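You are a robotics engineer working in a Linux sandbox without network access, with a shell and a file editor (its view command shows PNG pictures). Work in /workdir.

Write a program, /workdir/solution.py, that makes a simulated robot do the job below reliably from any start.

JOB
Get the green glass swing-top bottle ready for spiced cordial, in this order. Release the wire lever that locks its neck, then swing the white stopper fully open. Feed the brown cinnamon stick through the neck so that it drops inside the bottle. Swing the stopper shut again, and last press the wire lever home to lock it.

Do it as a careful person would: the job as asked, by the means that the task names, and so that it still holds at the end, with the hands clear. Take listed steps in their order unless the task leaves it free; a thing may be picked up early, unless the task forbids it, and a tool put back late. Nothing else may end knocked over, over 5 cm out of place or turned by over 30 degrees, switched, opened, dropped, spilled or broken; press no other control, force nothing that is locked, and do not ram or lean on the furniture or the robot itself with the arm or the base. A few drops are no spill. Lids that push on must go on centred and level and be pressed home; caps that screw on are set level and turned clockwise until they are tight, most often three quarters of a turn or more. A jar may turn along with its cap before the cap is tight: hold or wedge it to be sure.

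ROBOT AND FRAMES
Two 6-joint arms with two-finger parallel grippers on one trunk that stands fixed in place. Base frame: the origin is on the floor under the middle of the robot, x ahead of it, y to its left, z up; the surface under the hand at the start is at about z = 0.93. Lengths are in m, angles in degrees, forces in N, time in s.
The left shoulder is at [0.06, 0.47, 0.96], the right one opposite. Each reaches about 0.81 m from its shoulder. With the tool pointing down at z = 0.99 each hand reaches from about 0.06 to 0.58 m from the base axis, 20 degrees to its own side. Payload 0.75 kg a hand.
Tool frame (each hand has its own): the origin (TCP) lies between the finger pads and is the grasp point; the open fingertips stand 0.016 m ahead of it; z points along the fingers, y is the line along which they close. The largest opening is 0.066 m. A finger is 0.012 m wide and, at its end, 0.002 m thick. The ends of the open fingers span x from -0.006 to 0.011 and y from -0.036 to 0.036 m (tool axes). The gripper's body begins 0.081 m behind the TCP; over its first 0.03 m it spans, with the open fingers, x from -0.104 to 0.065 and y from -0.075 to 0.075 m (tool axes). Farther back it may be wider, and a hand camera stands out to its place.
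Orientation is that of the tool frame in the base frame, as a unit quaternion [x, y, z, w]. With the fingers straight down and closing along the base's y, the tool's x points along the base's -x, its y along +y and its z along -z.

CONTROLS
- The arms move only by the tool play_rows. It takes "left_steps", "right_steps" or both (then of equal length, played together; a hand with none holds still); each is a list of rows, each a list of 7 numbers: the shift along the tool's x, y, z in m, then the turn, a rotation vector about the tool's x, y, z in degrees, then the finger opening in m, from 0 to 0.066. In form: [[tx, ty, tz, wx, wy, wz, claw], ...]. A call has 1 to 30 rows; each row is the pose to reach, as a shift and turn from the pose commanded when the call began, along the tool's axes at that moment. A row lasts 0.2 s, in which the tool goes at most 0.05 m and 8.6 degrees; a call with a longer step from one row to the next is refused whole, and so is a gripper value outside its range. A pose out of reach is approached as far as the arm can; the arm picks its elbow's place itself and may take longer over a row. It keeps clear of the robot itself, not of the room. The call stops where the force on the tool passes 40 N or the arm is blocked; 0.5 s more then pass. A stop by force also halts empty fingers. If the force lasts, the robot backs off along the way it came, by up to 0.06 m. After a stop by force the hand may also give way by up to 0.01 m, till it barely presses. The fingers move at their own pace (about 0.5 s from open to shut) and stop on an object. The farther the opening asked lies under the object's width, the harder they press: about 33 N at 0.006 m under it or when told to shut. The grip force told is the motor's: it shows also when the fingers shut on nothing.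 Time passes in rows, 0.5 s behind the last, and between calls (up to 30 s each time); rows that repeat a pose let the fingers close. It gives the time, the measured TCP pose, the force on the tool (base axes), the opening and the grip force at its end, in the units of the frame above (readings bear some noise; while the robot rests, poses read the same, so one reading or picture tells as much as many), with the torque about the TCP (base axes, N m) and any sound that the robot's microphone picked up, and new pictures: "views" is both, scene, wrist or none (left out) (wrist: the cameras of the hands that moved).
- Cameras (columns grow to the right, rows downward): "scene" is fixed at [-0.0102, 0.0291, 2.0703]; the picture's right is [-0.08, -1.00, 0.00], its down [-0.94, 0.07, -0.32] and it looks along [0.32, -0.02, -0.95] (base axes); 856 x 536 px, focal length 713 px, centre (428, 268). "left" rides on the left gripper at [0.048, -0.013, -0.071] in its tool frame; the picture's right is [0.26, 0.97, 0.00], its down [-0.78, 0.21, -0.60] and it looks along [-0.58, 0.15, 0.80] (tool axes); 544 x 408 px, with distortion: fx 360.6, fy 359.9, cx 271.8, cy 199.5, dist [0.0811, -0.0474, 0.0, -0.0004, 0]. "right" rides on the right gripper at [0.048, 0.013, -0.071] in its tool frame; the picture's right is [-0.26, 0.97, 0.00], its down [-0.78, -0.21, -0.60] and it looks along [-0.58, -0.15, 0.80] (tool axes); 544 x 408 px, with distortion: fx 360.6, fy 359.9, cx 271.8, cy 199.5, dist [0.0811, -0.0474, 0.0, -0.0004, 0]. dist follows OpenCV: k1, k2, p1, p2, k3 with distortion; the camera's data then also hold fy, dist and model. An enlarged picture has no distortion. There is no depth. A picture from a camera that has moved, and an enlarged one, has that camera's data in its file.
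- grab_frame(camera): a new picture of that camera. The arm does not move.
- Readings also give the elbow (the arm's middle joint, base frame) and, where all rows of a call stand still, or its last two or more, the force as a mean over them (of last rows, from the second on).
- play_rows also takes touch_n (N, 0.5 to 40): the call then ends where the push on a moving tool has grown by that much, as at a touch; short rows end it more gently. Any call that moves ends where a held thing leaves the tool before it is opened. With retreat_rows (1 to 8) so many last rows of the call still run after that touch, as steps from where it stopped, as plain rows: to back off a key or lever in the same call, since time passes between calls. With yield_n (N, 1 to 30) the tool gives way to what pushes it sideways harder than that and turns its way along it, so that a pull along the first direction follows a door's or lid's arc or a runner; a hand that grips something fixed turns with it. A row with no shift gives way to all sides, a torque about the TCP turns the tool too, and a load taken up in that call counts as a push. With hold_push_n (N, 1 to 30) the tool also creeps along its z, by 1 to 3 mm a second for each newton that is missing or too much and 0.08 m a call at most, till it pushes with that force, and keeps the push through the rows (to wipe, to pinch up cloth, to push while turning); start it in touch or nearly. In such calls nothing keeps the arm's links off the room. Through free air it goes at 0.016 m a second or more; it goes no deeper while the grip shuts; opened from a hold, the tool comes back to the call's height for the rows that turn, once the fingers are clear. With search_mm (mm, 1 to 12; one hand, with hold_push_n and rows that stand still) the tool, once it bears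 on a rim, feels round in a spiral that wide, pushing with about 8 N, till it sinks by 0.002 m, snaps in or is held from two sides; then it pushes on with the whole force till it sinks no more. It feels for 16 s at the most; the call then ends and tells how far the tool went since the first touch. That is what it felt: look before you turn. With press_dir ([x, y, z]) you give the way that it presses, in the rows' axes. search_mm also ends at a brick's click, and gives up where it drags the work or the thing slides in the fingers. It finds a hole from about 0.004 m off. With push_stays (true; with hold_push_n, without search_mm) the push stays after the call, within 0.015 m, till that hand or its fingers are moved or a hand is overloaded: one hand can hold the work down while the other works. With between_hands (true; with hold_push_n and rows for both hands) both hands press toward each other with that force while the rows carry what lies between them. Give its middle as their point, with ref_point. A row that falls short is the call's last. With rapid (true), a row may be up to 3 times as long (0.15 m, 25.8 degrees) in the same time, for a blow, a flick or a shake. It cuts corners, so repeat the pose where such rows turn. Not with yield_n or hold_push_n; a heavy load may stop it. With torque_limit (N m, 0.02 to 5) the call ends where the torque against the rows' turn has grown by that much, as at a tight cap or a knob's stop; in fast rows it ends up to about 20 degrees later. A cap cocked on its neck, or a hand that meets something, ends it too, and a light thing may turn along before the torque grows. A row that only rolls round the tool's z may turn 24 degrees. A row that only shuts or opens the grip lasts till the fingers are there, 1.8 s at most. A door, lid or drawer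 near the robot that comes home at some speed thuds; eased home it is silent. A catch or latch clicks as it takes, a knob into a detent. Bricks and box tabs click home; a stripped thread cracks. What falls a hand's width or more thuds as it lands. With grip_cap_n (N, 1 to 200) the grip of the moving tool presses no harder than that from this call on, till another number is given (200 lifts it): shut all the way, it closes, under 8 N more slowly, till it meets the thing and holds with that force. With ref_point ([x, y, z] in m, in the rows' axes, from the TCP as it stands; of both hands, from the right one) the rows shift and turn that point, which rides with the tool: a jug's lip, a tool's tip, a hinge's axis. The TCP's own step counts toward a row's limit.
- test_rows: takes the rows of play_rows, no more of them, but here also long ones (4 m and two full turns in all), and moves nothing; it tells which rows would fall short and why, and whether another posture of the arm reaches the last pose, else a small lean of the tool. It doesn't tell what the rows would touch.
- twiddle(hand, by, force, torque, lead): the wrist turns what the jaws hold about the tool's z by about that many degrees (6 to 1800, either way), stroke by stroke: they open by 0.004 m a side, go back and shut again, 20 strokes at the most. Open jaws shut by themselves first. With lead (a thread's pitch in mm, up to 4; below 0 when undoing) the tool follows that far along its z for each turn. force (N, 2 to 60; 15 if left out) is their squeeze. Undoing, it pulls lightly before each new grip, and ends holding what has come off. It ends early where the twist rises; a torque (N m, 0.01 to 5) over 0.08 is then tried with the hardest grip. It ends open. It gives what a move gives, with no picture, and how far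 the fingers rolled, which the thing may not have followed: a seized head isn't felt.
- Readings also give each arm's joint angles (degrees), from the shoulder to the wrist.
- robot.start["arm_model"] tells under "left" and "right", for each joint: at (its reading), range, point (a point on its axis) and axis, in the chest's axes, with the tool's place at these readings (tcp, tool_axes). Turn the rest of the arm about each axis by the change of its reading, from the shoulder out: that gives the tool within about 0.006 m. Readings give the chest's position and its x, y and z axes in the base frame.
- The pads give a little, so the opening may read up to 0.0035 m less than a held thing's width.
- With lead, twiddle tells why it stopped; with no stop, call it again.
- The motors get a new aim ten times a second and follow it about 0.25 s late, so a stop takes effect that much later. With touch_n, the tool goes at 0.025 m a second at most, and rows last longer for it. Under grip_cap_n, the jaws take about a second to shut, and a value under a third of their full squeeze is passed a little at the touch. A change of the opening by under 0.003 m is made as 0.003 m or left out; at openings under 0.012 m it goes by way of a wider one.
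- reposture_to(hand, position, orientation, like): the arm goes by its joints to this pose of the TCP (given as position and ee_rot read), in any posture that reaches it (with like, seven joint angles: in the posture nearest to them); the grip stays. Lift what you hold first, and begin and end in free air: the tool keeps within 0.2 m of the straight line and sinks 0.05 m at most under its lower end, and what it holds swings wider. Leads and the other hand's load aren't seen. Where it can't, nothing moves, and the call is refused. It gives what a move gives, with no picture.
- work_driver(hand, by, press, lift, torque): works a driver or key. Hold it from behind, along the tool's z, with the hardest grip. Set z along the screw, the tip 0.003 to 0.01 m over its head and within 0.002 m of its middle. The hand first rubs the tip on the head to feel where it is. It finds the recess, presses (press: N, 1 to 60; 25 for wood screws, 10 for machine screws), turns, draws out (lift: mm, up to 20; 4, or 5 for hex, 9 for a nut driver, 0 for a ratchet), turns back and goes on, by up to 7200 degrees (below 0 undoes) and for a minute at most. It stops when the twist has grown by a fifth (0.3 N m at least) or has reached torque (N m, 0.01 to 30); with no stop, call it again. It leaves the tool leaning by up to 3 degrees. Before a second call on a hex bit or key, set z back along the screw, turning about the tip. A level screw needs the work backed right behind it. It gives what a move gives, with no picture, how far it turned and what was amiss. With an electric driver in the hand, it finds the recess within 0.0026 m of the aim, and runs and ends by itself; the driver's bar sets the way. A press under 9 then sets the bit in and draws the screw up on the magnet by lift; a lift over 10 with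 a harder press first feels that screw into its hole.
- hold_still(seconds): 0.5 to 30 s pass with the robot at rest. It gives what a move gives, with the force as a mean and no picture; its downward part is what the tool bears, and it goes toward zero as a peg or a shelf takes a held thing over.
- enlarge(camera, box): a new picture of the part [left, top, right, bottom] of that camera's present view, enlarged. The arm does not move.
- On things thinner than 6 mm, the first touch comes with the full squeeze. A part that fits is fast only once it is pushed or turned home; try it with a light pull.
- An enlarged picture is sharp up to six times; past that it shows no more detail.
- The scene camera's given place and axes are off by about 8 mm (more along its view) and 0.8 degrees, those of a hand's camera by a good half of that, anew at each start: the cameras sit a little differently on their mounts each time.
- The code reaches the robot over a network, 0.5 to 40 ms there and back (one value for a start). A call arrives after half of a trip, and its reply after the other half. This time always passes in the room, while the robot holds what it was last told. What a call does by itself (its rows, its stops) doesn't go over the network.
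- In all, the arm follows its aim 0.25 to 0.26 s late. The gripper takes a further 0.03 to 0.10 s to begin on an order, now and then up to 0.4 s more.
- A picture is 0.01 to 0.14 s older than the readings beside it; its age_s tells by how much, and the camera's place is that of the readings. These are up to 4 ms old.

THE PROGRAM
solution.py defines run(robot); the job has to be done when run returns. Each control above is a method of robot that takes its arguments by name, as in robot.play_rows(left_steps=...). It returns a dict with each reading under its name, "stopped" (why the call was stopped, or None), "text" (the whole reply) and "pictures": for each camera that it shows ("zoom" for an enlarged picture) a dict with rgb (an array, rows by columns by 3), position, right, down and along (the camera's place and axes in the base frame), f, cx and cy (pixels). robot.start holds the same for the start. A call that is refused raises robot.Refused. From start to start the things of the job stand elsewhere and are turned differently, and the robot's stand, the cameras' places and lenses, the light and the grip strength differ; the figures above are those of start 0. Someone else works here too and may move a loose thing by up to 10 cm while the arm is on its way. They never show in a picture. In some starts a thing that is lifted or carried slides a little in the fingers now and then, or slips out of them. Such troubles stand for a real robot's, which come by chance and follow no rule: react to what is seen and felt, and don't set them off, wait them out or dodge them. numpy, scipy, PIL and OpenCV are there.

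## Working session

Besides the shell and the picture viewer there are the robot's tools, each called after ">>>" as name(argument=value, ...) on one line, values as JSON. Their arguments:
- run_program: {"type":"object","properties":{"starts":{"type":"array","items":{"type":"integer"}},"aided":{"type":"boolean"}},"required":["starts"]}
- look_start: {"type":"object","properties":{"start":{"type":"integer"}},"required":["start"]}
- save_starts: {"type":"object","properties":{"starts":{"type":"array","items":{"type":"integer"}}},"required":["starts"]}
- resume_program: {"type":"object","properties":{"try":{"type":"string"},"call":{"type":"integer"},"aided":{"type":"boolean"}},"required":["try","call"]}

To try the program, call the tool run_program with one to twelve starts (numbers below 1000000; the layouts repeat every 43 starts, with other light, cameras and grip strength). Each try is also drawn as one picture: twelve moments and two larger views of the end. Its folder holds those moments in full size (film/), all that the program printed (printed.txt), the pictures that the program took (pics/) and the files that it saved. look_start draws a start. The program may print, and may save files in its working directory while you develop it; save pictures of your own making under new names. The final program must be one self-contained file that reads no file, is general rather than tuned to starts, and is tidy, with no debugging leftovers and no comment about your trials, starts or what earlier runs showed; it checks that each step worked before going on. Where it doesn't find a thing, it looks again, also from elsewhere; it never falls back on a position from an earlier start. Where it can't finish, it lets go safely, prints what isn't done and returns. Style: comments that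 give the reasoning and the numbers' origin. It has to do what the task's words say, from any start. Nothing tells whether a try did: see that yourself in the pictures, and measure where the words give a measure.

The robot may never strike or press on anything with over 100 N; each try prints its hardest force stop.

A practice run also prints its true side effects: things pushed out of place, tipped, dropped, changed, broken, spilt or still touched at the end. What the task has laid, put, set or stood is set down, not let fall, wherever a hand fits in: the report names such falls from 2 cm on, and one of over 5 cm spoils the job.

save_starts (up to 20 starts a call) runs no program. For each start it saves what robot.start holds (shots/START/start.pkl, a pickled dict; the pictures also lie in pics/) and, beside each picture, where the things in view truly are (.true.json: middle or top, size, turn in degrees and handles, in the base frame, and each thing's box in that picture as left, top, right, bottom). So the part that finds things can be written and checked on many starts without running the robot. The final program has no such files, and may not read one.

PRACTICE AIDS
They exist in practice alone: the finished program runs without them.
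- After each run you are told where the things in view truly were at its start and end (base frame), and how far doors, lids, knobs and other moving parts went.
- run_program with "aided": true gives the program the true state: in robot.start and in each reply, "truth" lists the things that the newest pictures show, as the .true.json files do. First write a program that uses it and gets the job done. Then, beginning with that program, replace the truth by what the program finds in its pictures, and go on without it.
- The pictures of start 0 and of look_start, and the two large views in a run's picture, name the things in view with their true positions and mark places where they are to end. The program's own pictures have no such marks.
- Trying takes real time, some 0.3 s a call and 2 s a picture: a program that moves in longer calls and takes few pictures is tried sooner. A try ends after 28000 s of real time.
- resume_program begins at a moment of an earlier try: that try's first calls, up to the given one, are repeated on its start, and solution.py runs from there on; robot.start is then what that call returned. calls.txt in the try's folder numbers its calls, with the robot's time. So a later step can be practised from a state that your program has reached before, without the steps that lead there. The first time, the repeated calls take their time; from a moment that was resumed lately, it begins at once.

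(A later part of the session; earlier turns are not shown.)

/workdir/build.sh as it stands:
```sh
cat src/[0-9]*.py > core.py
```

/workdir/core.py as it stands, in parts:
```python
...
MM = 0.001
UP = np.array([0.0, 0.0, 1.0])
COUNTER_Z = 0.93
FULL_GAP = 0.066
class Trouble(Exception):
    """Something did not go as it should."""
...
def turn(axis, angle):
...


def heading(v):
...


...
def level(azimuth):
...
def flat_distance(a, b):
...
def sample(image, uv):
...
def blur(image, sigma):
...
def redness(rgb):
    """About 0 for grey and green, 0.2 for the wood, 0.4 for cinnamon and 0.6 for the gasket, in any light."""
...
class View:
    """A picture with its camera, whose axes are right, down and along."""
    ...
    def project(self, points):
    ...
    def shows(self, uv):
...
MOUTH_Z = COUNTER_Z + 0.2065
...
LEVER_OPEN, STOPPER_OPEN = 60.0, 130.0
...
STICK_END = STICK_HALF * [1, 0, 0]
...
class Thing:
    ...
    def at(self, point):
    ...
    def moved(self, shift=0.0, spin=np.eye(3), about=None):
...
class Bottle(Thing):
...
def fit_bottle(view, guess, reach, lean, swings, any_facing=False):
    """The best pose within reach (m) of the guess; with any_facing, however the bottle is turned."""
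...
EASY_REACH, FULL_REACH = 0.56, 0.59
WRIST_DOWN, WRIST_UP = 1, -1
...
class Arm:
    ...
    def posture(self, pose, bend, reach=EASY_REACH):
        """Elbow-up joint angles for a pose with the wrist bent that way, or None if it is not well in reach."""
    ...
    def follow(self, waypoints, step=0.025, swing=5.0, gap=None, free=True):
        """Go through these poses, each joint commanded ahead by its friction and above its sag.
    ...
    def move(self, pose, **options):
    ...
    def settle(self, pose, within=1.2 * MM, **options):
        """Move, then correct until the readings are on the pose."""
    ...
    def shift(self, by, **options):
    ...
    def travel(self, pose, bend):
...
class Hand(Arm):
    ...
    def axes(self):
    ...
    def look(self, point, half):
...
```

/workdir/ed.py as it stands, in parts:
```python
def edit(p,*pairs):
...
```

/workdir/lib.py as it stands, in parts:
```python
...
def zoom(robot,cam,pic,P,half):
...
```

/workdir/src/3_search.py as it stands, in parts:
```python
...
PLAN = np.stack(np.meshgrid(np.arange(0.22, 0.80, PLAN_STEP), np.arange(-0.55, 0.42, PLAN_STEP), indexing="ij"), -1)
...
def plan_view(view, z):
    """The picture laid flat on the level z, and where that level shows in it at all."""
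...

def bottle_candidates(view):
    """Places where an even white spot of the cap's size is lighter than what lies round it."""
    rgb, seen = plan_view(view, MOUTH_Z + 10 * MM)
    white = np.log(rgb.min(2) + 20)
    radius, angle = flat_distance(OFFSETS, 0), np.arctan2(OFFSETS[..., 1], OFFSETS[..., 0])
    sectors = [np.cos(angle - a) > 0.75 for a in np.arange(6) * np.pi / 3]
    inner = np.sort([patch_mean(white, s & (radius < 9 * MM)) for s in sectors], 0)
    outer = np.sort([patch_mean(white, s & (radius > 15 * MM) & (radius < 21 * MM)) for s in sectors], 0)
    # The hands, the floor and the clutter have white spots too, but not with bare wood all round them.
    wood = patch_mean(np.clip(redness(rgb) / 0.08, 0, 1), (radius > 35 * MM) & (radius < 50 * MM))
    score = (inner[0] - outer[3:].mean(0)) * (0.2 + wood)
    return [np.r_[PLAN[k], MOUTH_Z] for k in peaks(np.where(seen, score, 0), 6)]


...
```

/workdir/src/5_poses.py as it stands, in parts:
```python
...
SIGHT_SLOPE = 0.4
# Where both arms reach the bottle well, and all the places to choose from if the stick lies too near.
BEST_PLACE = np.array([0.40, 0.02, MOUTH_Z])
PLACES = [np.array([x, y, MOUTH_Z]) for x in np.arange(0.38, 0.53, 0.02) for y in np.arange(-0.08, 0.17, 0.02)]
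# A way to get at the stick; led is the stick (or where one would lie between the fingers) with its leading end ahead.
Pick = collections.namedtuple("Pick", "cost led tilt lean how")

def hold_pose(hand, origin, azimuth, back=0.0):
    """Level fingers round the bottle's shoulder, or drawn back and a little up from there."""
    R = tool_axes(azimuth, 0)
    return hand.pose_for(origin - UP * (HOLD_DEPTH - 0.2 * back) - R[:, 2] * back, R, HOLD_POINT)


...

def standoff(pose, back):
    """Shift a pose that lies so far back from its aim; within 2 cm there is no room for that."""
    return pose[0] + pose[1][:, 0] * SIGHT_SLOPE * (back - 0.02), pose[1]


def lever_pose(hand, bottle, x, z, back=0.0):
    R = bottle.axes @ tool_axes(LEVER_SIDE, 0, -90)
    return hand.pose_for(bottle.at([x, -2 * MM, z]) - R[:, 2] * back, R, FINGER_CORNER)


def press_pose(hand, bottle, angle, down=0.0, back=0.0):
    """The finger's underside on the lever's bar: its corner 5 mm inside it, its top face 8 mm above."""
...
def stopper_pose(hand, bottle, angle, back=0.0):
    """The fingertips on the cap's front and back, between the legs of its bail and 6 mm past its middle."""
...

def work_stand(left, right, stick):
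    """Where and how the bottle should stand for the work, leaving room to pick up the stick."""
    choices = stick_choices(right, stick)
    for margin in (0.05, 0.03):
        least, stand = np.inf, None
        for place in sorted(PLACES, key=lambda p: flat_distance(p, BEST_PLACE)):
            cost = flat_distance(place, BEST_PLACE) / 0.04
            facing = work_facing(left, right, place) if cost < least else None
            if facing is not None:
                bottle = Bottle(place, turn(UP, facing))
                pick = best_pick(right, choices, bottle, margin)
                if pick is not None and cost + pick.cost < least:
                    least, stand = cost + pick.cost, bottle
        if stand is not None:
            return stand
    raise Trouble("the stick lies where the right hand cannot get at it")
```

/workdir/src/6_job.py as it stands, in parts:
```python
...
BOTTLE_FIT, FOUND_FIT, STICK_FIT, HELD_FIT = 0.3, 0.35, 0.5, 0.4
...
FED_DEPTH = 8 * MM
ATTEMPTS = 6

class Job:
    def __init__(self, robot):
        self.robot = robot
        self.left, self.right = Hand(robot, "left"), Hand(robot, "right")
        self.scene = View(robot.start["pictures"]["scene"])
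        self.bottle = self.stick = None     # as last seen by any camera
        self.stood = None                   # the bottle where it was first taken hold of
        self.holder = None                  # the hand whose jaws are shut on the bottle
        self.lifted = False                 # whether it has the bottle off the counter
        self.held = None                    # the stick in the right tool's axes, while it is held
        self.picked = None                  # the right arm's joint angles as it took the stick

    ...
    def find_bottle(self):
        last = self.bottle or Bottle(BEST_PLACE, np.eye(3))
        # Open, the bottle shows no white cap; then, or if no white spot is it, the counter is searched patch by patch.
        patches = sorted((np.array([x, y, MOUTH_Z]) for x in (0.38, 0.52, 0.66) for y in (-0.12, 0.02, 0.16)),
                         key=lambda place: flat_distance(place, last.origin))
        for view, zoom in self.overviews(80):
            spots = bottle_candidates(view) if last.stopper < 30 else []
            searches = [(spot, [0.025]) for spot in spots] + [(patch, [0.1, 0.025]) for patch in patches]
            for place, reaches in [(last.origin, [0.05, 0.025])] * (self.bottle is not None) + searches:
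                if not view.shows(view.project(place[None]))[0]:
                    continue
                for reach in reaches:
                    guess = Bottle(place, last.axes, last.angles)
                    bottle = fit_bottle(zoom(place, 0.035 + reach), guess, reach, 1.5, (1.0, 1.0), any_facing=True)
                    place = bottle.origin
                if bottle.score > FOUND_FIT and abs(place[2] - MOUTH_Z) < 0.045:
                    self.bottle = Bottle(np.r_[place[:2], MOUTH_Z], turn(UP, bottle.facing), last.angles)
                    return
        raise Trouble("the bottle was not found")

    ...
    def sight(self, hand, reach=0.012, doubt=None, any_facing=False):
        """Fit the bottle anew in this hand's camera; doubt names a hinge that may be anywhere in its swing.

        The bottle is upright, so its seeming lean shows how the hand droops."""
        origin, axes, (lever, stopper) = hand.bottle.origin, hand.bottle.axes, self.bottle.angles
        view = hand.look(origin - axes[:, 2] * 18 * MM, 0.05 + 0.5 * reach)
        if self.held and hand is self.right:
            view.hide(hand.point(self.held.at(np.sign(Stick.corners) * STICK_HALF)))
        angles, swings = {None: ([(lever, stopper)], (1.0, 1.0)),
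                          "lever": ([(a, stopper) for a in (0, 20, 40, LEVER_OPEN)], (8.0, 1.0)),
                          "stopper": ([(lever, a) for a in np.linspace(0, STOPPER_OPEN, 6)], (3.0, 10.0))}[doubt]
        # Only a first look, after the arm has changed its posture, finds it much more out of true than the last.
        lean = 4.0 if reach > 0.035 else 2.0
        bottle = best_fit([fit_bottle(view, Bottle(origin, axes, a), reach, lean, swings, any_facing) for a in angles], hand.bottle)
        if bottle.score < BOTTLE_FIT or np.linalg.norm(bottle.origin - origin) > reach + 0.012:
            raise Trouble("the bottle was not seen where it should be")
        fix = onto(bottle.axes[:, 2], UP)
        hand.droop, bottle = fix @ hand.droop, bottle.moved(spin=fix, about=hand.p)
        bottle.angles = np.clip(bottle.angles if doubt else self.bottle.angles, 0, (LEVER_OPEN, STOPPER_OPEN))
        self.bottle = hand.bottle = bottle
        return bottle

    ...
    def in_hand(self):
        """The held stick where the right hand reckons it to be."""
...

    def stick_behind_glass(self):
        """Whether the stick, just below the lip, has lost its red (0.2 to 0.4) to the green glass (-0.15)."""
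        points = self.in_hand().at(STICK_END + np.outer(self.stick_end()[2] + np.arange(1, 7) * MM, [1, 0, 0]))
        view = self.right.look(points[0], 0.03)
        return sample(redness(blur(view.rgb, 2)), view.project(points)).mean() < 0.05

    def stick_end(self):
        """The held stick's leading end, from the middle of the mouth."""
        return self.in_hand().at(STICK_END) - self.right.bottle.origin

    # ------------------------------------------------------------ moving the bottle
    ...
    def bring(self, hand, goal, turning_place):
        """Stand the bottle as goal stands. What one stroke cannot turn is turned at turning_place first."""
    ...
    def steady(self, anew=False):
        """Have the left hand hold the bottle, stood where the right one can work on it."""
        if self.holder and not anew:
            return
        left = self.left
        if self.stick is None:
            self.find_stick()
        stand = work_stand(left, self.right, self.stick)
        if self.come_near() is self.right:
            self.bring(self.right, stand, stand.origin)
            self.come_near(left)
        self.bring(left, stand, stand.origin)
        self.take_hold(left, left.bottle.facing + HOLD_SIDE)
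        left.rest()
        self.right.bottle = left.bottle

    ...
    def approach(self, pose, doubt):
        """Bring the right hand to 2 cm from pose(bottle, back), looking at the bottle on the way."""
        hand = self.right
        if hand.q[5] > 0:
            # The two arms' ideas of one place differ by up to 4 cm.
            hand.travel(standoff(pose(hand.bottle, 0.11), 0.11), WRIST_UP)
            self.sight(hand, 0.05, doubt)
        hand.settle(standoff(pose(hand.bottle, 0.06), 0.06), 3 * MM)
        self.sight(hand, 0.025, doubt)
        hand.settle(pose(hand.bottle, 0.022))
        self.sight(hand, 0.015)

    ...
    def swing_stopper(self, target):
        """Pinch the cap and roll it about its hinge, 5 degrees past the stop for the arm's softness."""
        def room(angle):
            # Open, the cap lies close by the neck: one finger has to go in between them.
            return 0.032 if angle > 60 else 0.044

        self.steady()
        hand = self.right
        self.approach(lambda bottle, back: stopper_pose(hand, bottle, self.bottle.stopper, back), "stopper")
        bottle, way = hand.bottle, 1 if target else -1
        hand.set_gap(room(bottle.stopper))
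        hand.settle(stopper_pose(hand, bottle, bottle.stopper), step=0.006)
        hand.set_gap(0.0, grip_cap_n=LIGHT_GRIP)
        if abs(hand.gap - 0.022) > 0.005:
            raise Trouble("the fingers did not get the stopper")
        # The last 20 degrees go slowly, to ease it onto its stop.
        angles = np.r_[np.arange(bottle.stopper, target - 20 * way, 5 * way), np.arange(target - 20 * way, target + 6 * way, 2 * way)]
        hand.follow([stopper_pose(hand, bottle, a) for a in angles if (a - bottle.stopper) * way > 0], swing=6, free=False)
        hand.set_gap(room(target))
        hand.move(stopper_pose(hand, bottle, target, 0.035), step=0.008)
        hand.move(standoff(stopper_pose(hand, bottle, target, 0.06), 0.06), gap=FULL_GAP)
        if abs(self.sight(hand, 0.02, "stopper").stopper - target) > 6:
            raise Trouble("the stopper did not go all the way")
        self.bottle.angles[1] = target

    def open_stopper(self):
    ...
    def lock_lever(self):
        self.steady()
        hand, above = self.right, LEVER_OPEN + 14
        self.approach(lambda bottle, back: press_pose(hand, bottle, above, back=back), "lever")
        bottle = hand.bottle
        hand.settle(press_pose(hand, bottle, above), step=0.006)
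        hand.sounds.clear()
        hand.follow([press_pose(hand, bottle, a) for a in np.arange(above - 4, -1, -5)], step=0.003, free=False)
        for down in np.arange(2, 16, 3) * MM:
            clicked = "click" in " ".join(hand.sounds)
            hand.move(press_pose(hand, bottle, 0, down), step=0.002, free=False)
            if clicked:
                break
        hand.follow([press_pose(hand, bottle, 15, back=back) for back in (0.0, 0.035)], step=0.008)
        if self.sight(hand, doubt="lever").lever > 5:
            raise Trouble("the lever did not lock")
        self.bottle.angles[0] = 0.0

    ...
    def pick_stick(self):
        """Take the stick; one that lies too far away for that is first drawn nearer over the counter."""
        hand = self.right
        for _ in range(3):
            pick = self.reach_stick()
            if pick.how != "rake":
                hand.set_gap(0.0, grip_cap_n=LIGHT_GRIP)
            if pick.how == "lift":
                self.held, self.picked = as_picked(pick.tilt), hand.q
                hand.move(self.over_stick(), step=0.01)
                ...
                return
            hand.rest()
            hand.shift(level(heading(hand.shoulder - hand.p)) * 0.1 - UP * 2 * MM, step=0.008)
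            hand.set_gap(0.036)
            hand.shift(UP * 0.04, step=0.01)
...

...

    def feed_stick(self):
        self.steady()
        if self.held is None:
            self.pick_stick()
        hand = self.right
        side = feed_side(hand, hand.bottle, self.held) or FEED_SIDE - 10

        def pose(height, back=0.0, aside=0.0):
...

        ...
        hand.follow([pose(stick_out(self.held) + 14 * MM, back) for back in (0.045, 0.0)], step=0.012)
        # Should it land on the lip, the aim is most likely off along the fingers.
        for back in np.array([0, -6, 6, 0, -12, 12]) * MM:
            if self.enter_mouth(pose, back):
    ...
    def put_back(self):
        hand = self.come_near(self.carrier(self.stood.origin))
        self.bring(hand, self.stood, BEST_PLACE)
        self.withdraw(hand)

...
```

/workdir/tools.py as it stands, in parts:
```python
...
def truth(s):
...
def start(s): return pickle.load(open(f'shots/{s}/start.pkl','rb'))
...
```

View /workdir/tmp/a.png

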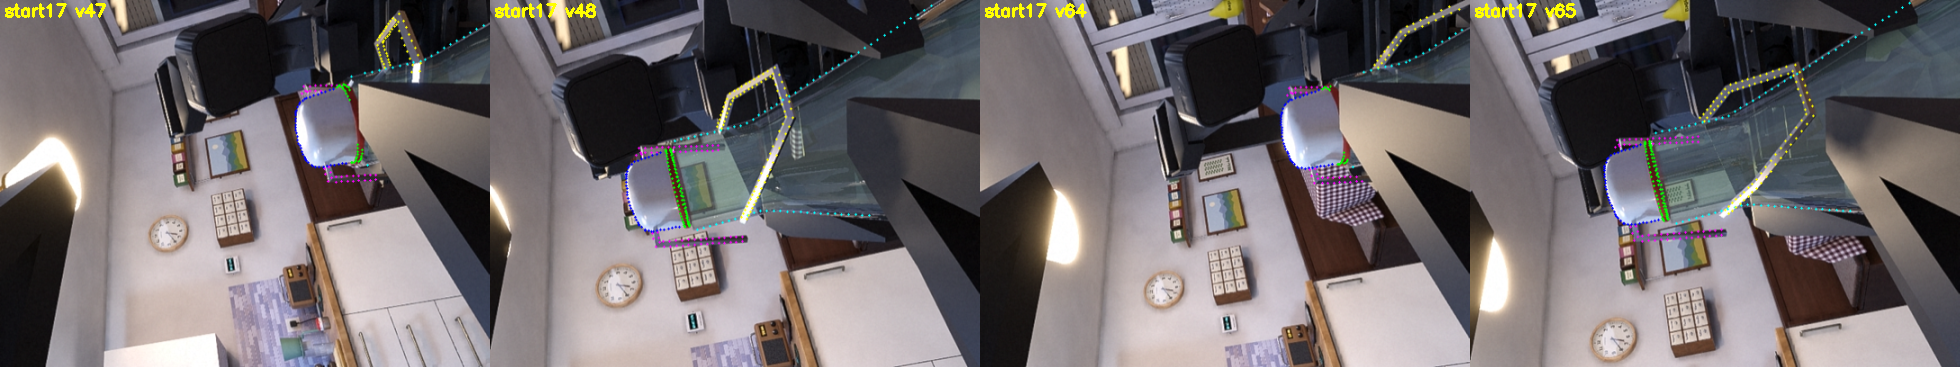

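```bash
cd /workdir && cat ed.py && cat t3.py && python3 - <<'E'
from ed import edit
edit('src/3_search.py',
('''def bottle_candidates(view):''','''def counter_edge(view):
    """The x at which the counter begins: toward the robot, the first line across it that has lost the wood's red."""
    rgb, seen = plan_view(view, COUNTER_Z)
    x, y = PLAN[:, 0, 0], PLAN[0, :, 1]
    red = np.ma.median(np.ma.array(redness(rgb), mask=~seen | (np.abs(y) > 0.2)), 1).filled(0.0)
    wood = np.median(red[np.abs(x - 0.47) < 0.03])
    return x[(red < wood / 2) & (x < 0.44)].max(initial=x[0])


def bottle_candidates(view):'''))
edit('src/5_poses.py',
('''# Where both arms reach the bottle well, and all the places to choose from if the stick lies too near.
BEST_PLACE = np.array([0.40, 0.02, MOUTH_Z])
PLACES = [np.array([x, y, MOUTH_Z]) for x in np.arange(0.38, 0.53, 0.02) for y in np.arange(-0.08, 0.17, 0.02)]
''','''# Where both arms reach the bottle best, if the counter's edge and the stick allow it.
BEST_PLACE = np.array([0.40, 0.02, MOUTH_Z])
# What is set down keeps this far from the edge: its own half, and what the camera and the arm may be off.
EDGE_MARGIN = 0.06
'''),
('''def hold_pose(''','''def stand_places(edge):
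    """The places to choose from for the bottle, best first."""
    nearest = max(edge + EDGE_MARGIN, BEST_PLACE[0] - 0.02)
    places = [np.array([x, y, MOUTH_Z]) for x in np.arange(nearest, 0.53, 0.02) for y in np.arange(-0.08, 0.17, 0.02)]
    return sorted(places, key=lambda place: flat_distance(place, BEST_PLACE))


def hold_pose('''),
(('def standoff(pose, back):','def lever_pose('),'''def standoff(hand, pose, back):
    """Where to look from, so far back from pose(bottle, back); farther round the bottle if that is out of reach."""
    for swivel in (0, -10, 10, -20, 20, -30):
        p, R = pose(hand.bottle.moved(spin=turn(UP, swivel)), back)
        # Within 2 cm of the aim there is no room for the shift.
        p = p + R[:, 0] * SIGHT_SLOPE * (back - 0.02)
        if hand.posture((p, R), WRIST_UP, FULL_REACH - 0.01) is not None:
            return p, R
    raise Trouble("the bottle's neck is out of reach")


'''),
('def work_stand(left, right, stick):','def work_stand(left, right, stick, places):'),
('for place in sorted(PLACES, key=lambda p: flat_distance(p, BEST_PLACE)):','for place in places:'))
edit('src/6_job.py',
('''        self.bottle = self.stick = None ''','''        self.edge = counter_edge(self.scene)
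        self.bottle = self.stick = None '''),
(('''            searches = [(spot, [0.025])''','''        raise Trouble("the bottle was not found")'''),
'''            searches = [(spot, last.stopper, [0.025]) for spot in spots]
            searches += [(patch, last.stopper, [0.1, 0.025]) for patch in patches]
            if self.bottle:
                # Most likely it stands where it stood, though an unlocked stopper may have been nudged.
                stoppers = [last.stopper, *STOPPER_SWING] if unlocked else [last.stopper]
                searches = [(last.origin, stopper, [0.05, 0.025]) for stopper in stoppers] + searches
            for place, stopper, reaches in searches:
                if not view.shows(view.project(place[None]))[0]:
                    continue
                for reach in reaches:
                    guess, swings = Bottle(place, last.axes, (last.lever, stopper)), (1.0, 10.0 if unlocked else 1.0)
                    bottle = fit_bottle(zoom(place, 0.035 + reach), guess, reach, 1.5, swings, any_facing=True)
                    place = bottle.origin
                if bottle.score > FOUND_FIT and abs(place[2] - MOUTH_Z) < 0.045:
                    angles = last.lever, np.clip(bottle.stopper, 0, STOPPER_OPEN * unlocked)
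                    self.bottle = Bottle(np.r_[place[:2], MOUTH_Z], turn(UP, bottle.facing), angles)
                    return
'''),
('''        last = self.bottle or Bottle(BEST_PLACE, np.eye(3))
''','''        last = self.bottle or Bottle(BEST_PLACE, np.eye(3))
        unlocked = last.lever > 5
'''),
('for a in np.linspace(0, STOPPER_OPEN, 6)]','for a in STOPPER_SWING]'),
('ATTEMPTS = 6','''# Guesses for a stopper that may be anywhere in its swing; a fit finds it from 13 degrees off.
STOPPER_SWING = np.linspace(0, STOPPER_OPEN, 6)
ATTEMPTS = 6'''),
(('    def stick_behind_glass(self):','    def stick_end(self):'),'''    def stick_behind_glass(self):
        """Whether the stick's end is paler than its part above the lip: the green glass takes about 0.3 off its redness."""
        stick, depth = self.in_hand(), -self.stick_end()[2]
        view = self.right.look(stick.at(STICK_END - [depth, 0, 0]), 0.03)
        red = redness(blur(view.rgb, 2))
        inside, bare = (np.median(sample(red, view.project(stick.at(STICK_END - np.outer(from_end, [1, 0, 0])))))
                        for from_end in (np.linspace(1.5 * MM, depth - 4 * MM, 9), depth + np.linspace(2, 8, 9) * MM))
        return bare - inside > 0.15

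'''),
('stand = work_stand(left, self.right, self.stick)','stand = work_stand(left, self.right, self.stick, stand_places(self.edge))'),
('hand.travel(standoff(pose(hand.bottle, 0.11), 0.11), WRIST_UP)','hand.travel(standoff(hand, pose, 0.11), WRIST_UP)'),
('hand.settle(standoff(pose(hand.bottle, 0.06), 0.06), 3 * MM)','hand.settle(standoff(hand, pose, 0.06), 3 * MM)'),
('''        bottle, way = hand.bottle, 1 if target else -1
''','''        bottle, way = hand.bottle, 1 if target else -1
        if abs(bottle.stopper - target) < 4:
            return
'''),
('hand.move(standoff(stopper_pose(hand, bottle, target, 0.06), 0.06), gap=FULL_GAP)','hand.move(standoff(hand, lambda bottle, back: stopper_pose(hand, bottle, target, back), 0.06), gap=FULL_GAP)'),
('''        hand.follow([press_pose(hand, bottle, 15, back=back) for back in (0.0, 0.035)], step=0.008)
''','''        # Outward and back, not up: the finger may have slid off the bar and be below it.
        hand.shift(bottle.axes[:, 0] * 0.01 - hand.axes[:, 2] * 0.03, step=0.008)
        hand.move(press_pose(hand, bottle, 15, back=0.04))
'''),
('''            hand.shift(level(heading(hand.shoulder - hand.p)) * 0.1 - UP * 2 * MM, step=0.008)
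''','''            way = level(heading(hand.shoulder - hand.p)) * 0.1 - UP * 2 * MM
            way[0] = max(way[0], self.edge + EDGE_MARGIN - self.stick.origin[0])
            hand.shift(way, step=0.008)
'''),
('''    def feed_stick(self):
        self.steady()
        if self.held is None:
            self.pick_stick()
''','''    def feed_stick(self):
        if self.picked is not None:
            # A go that failed may have nudged the stopper.
            self.open_stopper()
        self.steady()
        self.pick_stick()
'''),
('''        # Should it land on the lip, the aim is most likely off along the fingers.
        for back in np.array([0, -6, 6, 0, -12, 12]) * MM:''','''        # Should it land on the lip, the aim is most likely off along the fingers. Much farther in lies the bail.
        for back in np.array([0, -5, 5, 0, 10]) * MM:'''),
('self.bring(hand, self.stood, BEST_PLACE)','self.bring(hand, self.stood, stand_places(self.edge)[0])'))
E
sh build.sh; cat > t12.py <<'E'
from dbg import *
for s in range(60):
    st=start(s);v=View(st['pictures']['scene']);T=truth(s)
    rgb, seen = plan_view(v, COUNTER_Z);x, y = PLAN[:, 0, 0], PLAN[0, :, 1]
    red = np.ma.median(np.ma.array(redness(rgb), mask=~seen | (np.abs(y) > 0.2)), 1).filled(0.0)
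    wood = np.median(red[np.abs(x - 0.47) < 0.03]);e=counter_edge(v)
    ref=[round(T[k]['centre'][0]-d,3) for k,d in (('grey bowl',.335),('coffee mill',.36),('grounds cup',.336)) if k in T]
    print(s,round(e,3),ref[:1],'wood %.2f'%wood,'min/wood %.2f'%(red[(x>e+0.012)&(x<0.44)].min()/wood),'below %.2f'%(red[(x<e)&(x>e-0.03)].min(initial=1)/wood),end=' | ' if s%2==0 else '\n')
E
python3 t12.py
```

```text
def edit(p,*pairs):
    s=open(p).read()
    for a,b in pairs:
        if isinstance(a,tuple):
            i=s.index(a[0]);j=s.index(a[1],i);s=s[:i]+b+s[j:]
        else:
            assert a in s,a
            s=s.replace(a,b)
    open(p,'w').write(s)
from dbg import *
import time
class Rb: start=start(0)
L,R=Hand(Rb,'left'),Hand(Rb,'right')
for s in range(43):
    T=truth(s);t=T['cinnamon stick'];k=Stick(np.array(t['centre']),turn(UP,t['yaw']+90));t0=time.time()
    try: b=work_stand(L,R,k)
    except Trouble as e: print(s,e);continue
    c=best_pick(R,stick_choices(R,k),b,0.02);P=pick_pose(R,*c[1:4]);q=R.posture(P,1,FULL_REACH);held=as_picked(c[2] if c.how=='lift' else 0);side=feed_side(R,b,held)
    qa=R.posture(pick_pose(R,*c[1:4],0.07),1,FULL_REACH);ql=R.posture((P[0]+UP*0.02-P[1][:,2]*0.04,P[1]),1,0.6);qs=R.posture(feed_pose(R,b,held,side,-0.036,0.16,0.032),1,FULL_REACH)
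    if qs is None: print(s,'no standoff');continue
    w1=[R.pose_at(R.tucked(1)*(1-u)+qa*u) for u in np.linspace(0,1,20)];w2=[R.pose_at(ql*(1-u)+qs*u) for u in np.linspace(0,1,20)]
    mill=np.array(T['coffee mill crank']['centre'])+[0,0.056,0] if 'coffee mill crank' in T else None
    def mc(p):
        loc=((np.array([[*mill[:2],z] for z in (0.96,1.0,1.04,1.06)])-p[0])@p[1])[:,None];B=HAND_BOXES
        return np.linalg.norm(loc-np.clip(loc,B[:,0],B[:,1]),axis=-1).min()-0.07
    corners=np.array([[x,y,z] for x in(-.104,.065) for y in(-.075,.075) for z in (-.081,-.2)])
    low=min((p[0]+corners@p[1].T)[:,2].min() for p in w1+w2)
    st=[]
    for f in (lambda k:lever_pose(R,b,*LEVER_LIFT[0],k),lambda k:stopper_pose(R,b,0,k),lambda k:stopper_pose(R,b,130,k),lambda k:press_pose(R,b,74,back=k)):
        p,A=f(0.11);qq=R.posture((p+A[:,0]*0.035,A),-1,FULL_REACH);st.append(None if qq is None else int(qq[5]))
    print(s,b.origin[:2],round(b.facing),c.how,c[2],c[3],'J7',q[6].round(),'side',side,'J6',qs[5].round(),'clr %.3f %.3f %.3f'%(clearance(R,P,b),min(clearance(R,p,b) for p in w1),min(clearance(R,p,b) for p in w2)),'z %.3f %.3f'%(min(p[0][2] for p in w2),low),st,'' if mill is None else 'mill %.2f'%min(mc(p) for p in w1+w2+[P]),'%.0fs'%(time.time()-t0))
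0 0.292 [0.3] wood 0.17 min/wood 0.83 below 0.07 | 1 0.282 [0.3] wood 0.15 min/wood 0.91 below -0.75
2 0.286 [0.3] wood 0.13 min/wood 0.95 below -1.08 | 3 0.408 [] wood 0.10 min/wood 0.98 below -2.31
4 0.24 [0.25] wood 0.11 min/wood 0.92 below -1.22 | 5 0.294 [0.3] wood 0.14 min/wood 0.99 below -0.77
6 0.3 [0.3] wood 0.15 min/wood 0.93 below -0.66 | 7 0.278 [0.3] wood 0.16 min/wood 0.97 below 0.33
8 0.284 [0.3] wood 0.13 min/wood 0.87 below -1.19 | 9 0.354 [0.35] wood 0.14 min/wood 0.99 below -0.13
10 0.344 [0.35] wood 0.15 min/wood 0.95 below 0.16 | 11 0.252 [0.25] wood 0.16 min/wood 0.99 below -0.40
12 0.296 [0.3] wood 0.12 min/wood 0.90 below -0.08 | 13 0.298 [0.3] wood 0.20 min/wood 0.99 below 0.31
14 0.268 [0.25] wood 0.09 min/wood 0.93 below -1.03 | 15 0.304 [0.3] wood 0.13 min/wood 0.91 below -0.12
16 0.346 [0.35] wood 0.13 min/wood 0.92 below -1.35 | 17 0.366 [0.35] wood 0.09 min/wood 0.95 below -0.27
18 0.35 [0.35] wood 0.12 min/wood 0.95 below -1.57 | 19 0.304 [0.3] wood 0.17 min/wood 0.95 below -0.89
20 0.298 [0.3] wood 0.15 min/wood 0.85 below -0.00 | 21 0.34 [0.35] wood 0.15 min/wood 0.99 below -0.36
22 0.29 [0.3] wood 0.15 min/wood 0.79 below -0.22 | 23 0.308 [0.3] wood 0.15 min/wood 0.89 below -1.27
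24 0.36 [] wood 0.17 min/wood 0.95 below -1.17 | 25 0.276 [0.3] wood 0.12 min/wood 0.95 below 0.16
26 0.334 [0.35] wood 0.14 min/wood 0.92 below -1.47 | 27 0.308 [0.3] wood 0.15 min/wood 0.95 below -0.65
28 0.284 [0.3] wood 0.14 min/wood 1.06 below -0.22 | 29 0.294 [0.3] wood 0.17 min/wood 0.93 below -0.21
30 0.344 [0.35] wood 0.14 min/wood 0.93 below -0.79 | 31 0.292 [0.3] wood 0.16 min/wood 0.91 below -0.60
32 0.3 [0.3] wood 0.13 min/wood 0.98 below -1.39 | 33 0.3 [0.3] wood 0.15 min/wood 0.83 below -0.13
34 0.298 [0.3] wood 0.17 min/wood 0.95 below -0.59 | 35 0.316 [0.3] wood 0.11 min/wood 0.97 below -1.07
36 0.294 [0.3] wood 0.13 min/wood 0.92 below -1.47 | 37 0.404 [] wood 0.14 min/wood 0.97 below -0.36
38 0.35 [0.35] wood 0.13 min/wood 0.98 below -0.63 | 39 0.3 [0.3] wood 0.15 min/wood 0.97 below -0.98
40 0.362 [0.35] wood 0.12 min/wood 0.95 below -2.33 | 41 0.354 [0.35] wood 0.11 min/wood 1.00 below -1.33
42 0.256 [0.25] wood 0.16 min/wood 0.96 below -1.18 | 43 0.302 [0.3] wood 0.16 min/wood 0.93 below -0.86
44 0.314 [0.3] wood 0.11 min/wood 1.07 below -0.47 | 45 0.3 [0.3] wood 0.14 min/wood 0.86 below -0.75
46 0.424 [] wood 0.12 min/wood 0.98 below -1.73 | 47 0.254 [0.25] wood 0.10 min/wood 0.94 below -1.24
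48 0.318 [0.3] wood 0.13 min/wood 1.01 below -0.38 | 49 0.302 [0.3] wood 0.12 min/wood 0.90 below -1.36
50 0.29 [0.3] wood 0.19 min/wood 0.96 below -0.03 | 51 0.31 [0.3] wood 0.16 min/wood 0.87 below -0.14
52 0.35 [0.35] wood 0.16 min/wood 0.90 below -0.53 | 53 0.348 [0.35] wood 0.07 min/wood 0.86 below -3.27
54 0.246 [0.25] wood 0.12 min/wood 0.88 below -1.32 | 55 0.294 [0.3] wood 0.16 min/wood 0.95 below -0.72
56 0.292 [0.3] wood 0.15 min/wood 0.91 below -1.08 | 57 0.246 [0.25] wood 0.18 min/wood 0.95 below -0.24
58 0.29 [0.3] wood 0.14 min/wood 0.87 below -1.56 | 59 0.34 [0.35] wood 0.13 min/wood 0.89 below -0.18
```

```bash
cd /workdir && python3 - <<'E'
from ed import edit
edit('src/3_search.py',('''    wood = np.median(red[np.abs(x - 0.47) < 0.03])
    return x[(red < wood / 2) & (x < 0.44)].max(initial=x[0])''','''    # The grain varies it by 0.03; the drawer fronts and the floor are less red by 0.1 and more.
    wood = np.median(red[np.abs(x - 0.47) < 0.03])
    return x[(red < wood - 0.06) & (x < 0.44)].max(initial=x[0])'''))
edit('src/5_poses.py',('EDGE_MARGIN = 0.06','EDGE_MARGIN = 0.065'))
edit('t3.py',('try: b=work_stand(L,R,k)',"try: b=work_stand(L,R,k,stand_places(counter_edge(View(start(s)['pictures']['scene']))+0.02))"))
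E
sh build.sh; python3 t12.py | sed 's/wood[^|]*//g' | paste -sd' ' | fold -w 200; python3 t3.py
```

```text
0 0.294 [0.3] | 1 0.282 [0.3]  2 0.286 [0.3] | 3 0.406 []  4 0.24 [0.25] | 5 0.296 [0.3]  6 0.302 [0.3] | 7 0.278 [0.3]  8 0.284 [0.3] | 9 0.354 [0.35]  10 0.344 [0.35] | 11 0.252 [0.25]  12 0.296 [0.
3] | 13 0.302 [0.3]  14 0.268 [0.25] | 15 0.304 [0.3]  16 0.346 [0.35] | 17 0.366 [0.35]  18 0.35 [0.35] | 19 0.306 [0.3]  20 0.298 [0.3] | 21 0.34 [0.35]  22 0.29 [0.3] | 23 0.31 [0.3]  24 0.36 [] | 
25 0.276 [0.3]  26 0.334 [0.35] | 27 0.308 [0.3]  28 0.284 [0.3] | 29 0.296 [0.3]  30 0.344 [0.35] | 31 0.292 [0.3]  32 0.3 [0.3] | 33 0.3 [0.3]  34 0.3 [0.3] | 35 0.316 [0.3]  36 0.294 [0.3] | 37 0.4
04 []  38 0.35 [0.35] | 39 0.3 [0.3]  40 0.362 [0.35] | 41 0.354 [0.35]  42 0.256 [0.25] | 43 0.302 [0.3]  44 0.314 [0.3] | 45 0.302 [0.3]  46 0.424 [] | 47 0.252 [0.25]  48 0.318 [0.3] | 49 0.302 [0.
3]  50 0.29 [0.3] | 51 0.312 [0.3]  52 0.352 [0.35] | 53 0.348 [0.35]  54 0.246 [0.25] | 55 0.294 [0.3]  56 0.292 [0.3] | 57 0.248 [0.25]  58 0.292 [0.3] | 59 0.34 [0.35] 
0 [0.4  0.02] -28 lift 0 0 J7 -97.0 side 115.0 J6 72.0 clr 0.074 0.099 0.071 z 0.997 1.018 [-77, -33, -23, -77] mill 0.10 0s
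1 [0.4  0.02] -28 drag -30 0 J7 -56.0 side 115.0 J6 72.0 clr 0.125 0.168 0.092 z 1.000 1.016 [-77, -33, -23, -77]  0s
2 [0.4  0.02] -28 lift 0 0 J7 -134.0 side 115.0 J6 72.0 clr 0.158 0.174 0.096 z 0.998 1.007 [-77, -33, -23, -77] mill 0.04 0s
3 [0.491 0.02 ] -46 drag -20 0 J7 -11.0 side 115.0 J6 53.0 clr 0.109 0.117 0.068 z 1.000 1.012 [-61, -30, -22, -60]  0s
4 [0.4  0.02] -28 lift 0 0 J7 -25.0 side 115.0 J6 72.0 clr 0.041 0.069 0.041 z 0.997 1.003 [-77, -33, -23, -77] mill 0.05 0s
5 [0.401 0.02 ] -28 lift 0 0 J7 -79.0 side 115.0 J6 72.0 clr 0.042 0.054 0.042 z 0.997 1.022 [-77, -33, -23, -77]  0s
6 [0.407 0.04 ] -27 lift 0 0 J7 -148.0 side 115.0 J6 70.0 clr 0.054 0.057 0.050 z 0.998 1.003 [-76, -33, -23, -76]  0s
7 [0.4  0.02] -28 drag -30 0 J7 -8.0 side 115.0 J6 72.0 clr 0.146 0.146 0.081 z 0.989 0.994 [-77, -33, -23, -77]  0s
8 [0.4  0.06] -30 lift 0 0 J7 -43.0 side 115.0 J6 65.0 clr 0.031 0.059 0.031 z 0.997 1.013 [-71, -30, -20, -70] mill 0.12 0s
9 [0.439 0.02 ] -31 lift 0 0 J7 -87.0 side 115.0 J6 70.0 clr 0.238 0.225 0.107 z 0.997 1.021 [-76, -33, -23, -75] mill 0.06 0s
10 [0.429 0.02 ] -30 rake -25 0 J7 -8.0 side 115.0 J6 70.0 clr 0.115 0.115 0.075 z 0.993 0.998 [-76, -33, -23, -76]  0s
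11 [0.4  0.02] -28 lift 0 0 J7 -45.0 side 115.0 J6 72.0 clr 0.099 0.131 0.084 z 0.997 1.009 [-77, -33, -23, -77] mill 0.05 0s
12 [0.401 0.02 ] -28 lift 0 0 J7 -23.0 side 115.0 J6 72.0 clr 0.044 0.072 0.044 z 0.997 1.003 [-77, -33, -23, -77]  0s
13 [0.407 0.02 ] -28 lift 0 0 J7 -45.0 side 115.0 J6 71.0 clr 0.077 0.100 0.075 z 1.000 1.017 [-77, -33, -23, -77] mill 0.08 0s
14 [0.44 0.08] -40 lift 0 0 J7 -77.0 side 115.0 J6 52.0 clr 0.054 0.053 0.054 z 1.000 1.026 [-60, -29, -21, -59] mill 0.10 0s
15 [0.409 0.02 ] -28 lift 0 0 J7 11.0 side 115.0 J6 71.0 clr 0.138 0.137 0.081 z 1.000 1.004 [-77, -33, -23, -77]  0s
16 [0.431 0.08 ] -39 lift 18 -6 J7 131.0 side 115.0 J6 44.0 clr 0.032 0.035 0.028 z 1.002 1.035 [-60, -29, -22, -59]  0s
17 [0.451 0.02 ] -32 lift 0 0 J7 -22.0 side 115.0 J6 69.0 clr 0.089 0.109 0.084 z 0.997 1.005 [-75, -32, -23, -75]  0s
18 [0.435 0.08 ] -39 lift -6 0 J7 -11.0 side 115.0 J6 60.0 clr 0.036 0.052 0.026 z 0.997 0.998 [-60, -29, -22, -59] mill 0.19 0s
19 [0.431 0.08 ] -39 lift 0 0 J7 7.0 side 115.0 J6 53.0 clr 0.035 0.061 0.035 z 1.000 1.007 [-60, -29, -22, -59]  0s
20 [0.403 0.04 ] -27 lift 0 0 J7 -83.0 side 115.0 J6 70.0 clr 0.052 0.062 0.052 z 0.997 1.023 [-76, -33, -23, -76] mill 0.14 0s
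21 [0.425 0.02 ] -30 lift 0 0 J7 -31.0 side 115.0 J6 70.0 clr 0.122 0.147 0.095 z 0.997 1.005 [-76, -33, -23, -76] mill 0.15 0s
22 [0.38 0.08] -27 lift -12 0 J7 38.0 side 115.0 J6 76.0 clr 0.027 0.035 0.007 z 0.972 0.953 [-70, -30, -20, -70] mill 0.15 0s
23 [0.395 0.1  ] -35 lift -12 0 J7 -11.0 side 115.0 J6 69.0 clr 0.024 0.044 0.017 z 0.988 0.962 [-60, -29, -22, -59] mill 0.16 0s
24 [0.445 0.08 ] -40 lift 0 0 J7 -3.0 side 115.0 J6 52.0 clr 0.039 0.053 0.031 z 1.002 1.015 [-59, -29, -21, -58]  0s
25 [0.38 0.02] -26 lift 0 0 J7 -92.0 side 115.0 J6 73.0 clr 0.032 0.059 0.032 z 0.998 1.021 [-78, -33, -24, -78]  0s
26 [0.419 0.1  ] -37 rake -35 0 J7 -1.0 side 115.0 J6 52.0 clr 0.036 0.071 0.026 z 0.990 0.995 [-59, -29, -21, -58] mill 0.18 0s
27 [0.393 0.08 ] -28 lift 0 0 J7 7.0 side 115.0 J6 63.0 clr 0.046 0.046 0.017 z 1.001 1.008 [-70, -29, -20, -70] mill 0.14 0s
28 [0.4  0.02] -28 lift -6 0 J7 -0.0 side 115.0 J6 77.0 clr 0.167 0.167 0.084 z 0.991 0.982 [-77, -33, -23, -77]  0s
29 [0.401 0.02 ] -28 lift 0 0 J7 -19.0 side 115.0 J6 72.0 clr 0.087 0.110 0.084 z 0.997 1.002 [-77, -33, -23, -77]  0s
30 [0.429 0.02 ] -30 lift 0 0 J7 -120.0 side 115.0 J6 70.0 clr 0.096 0.103 0.073 z 0.997 1.009 [-76, -33, -23, -76] mill 0.13 0s
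31 [0.4  0.06] -30 rake -40 0 J7 54.0 side 115.0 J6 65.0 clr 0.059 0.055 0.055 z 0.951 0.972 [-71, -30, -20, -70]  0s
32 [0.385 0.1  ] -35 lift 0 0 J7 16.0 side 115.0 J6 53.0 clr 0.030 0.035 0.011 z 1.002 1.012 [-61, -30, -22, -59] mill 0.19 0s
33 [0.405 0.02 ] -28 lift 0 0 J7 29.0 side 115.0 J6 71.0 clr 0.057 0.070 0.046 z 0.997 0.996 [-77, -33, -23, -77] mill 0.11 0s
34 [0.405 0.02 ] -28 lift 0 0 J7 -106.0 side 115.0 J6 71.0 clr 0.126 0.143 0.085 z 0.998 1.017 [-77, -33, -23, -77] mill 0.13 0s
35 [0.401 0.02 ] -28 lift 0 0 J7 -119.0 side 115.0 J6 72.0 clr 0.114 0.099 0.076 z 0.997 1.011 [-77, -33, -23, -77]  0s
36 [0.44 0.06] -41 lift 0 0 J7 -94.0 side 115.0 J6 54.0 clr 0.032 0.032 0.032 z 1.001 1.021 [-61, -30, -22, -60]  0s
37 [0.489 0.02 ] -46 drag -20 0 J7 -16.0 side 115.0 J6 54.0 clr 0.206 0.200 0.088 z 1.002 1.016 [-61, -30, -22, -60]  0s
38 [0.435 0.08 ] -39 lift -6 0 J7 -16.0 side 115.0 J6 60.0 clr 0.021 0.051 0.020 z 0.996 0.996 [-60, -29, -22, -59]  0s
39 [0.405 0.02 ] -28 lift 0 0 J7 -48.0 side 115.0 J6 71.0 clr 0.057 0.085 0.057 z 0.997 1.010 [-77, -33, -23, -77] mill 0.23 0s
40 [0.447 0.08 ] -40 lift -6 0 J7 -28.0 side 115.0 J6 59.0 clr 0.035 0.066 0.034 z 0.998 0.999 [-59, -29, -21, -58] mill 0.23 0s
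41 [0.439 0.02 ] -31 rake -25 0 J7 -7.0 side 115.0 J6 70.0 clr 0.094 0.095 0.063 z 0.992 0.997 [-76, -33, -23, -75]  0s
42 [0.42 0.04] -28 lift 0 0 J7 -13.0 side 115.0 J6 69.0 clr 0.038 0.066 0.038 z 0.997 1.002 [-75, -32, -23, -75] mill 0.04 0s
```

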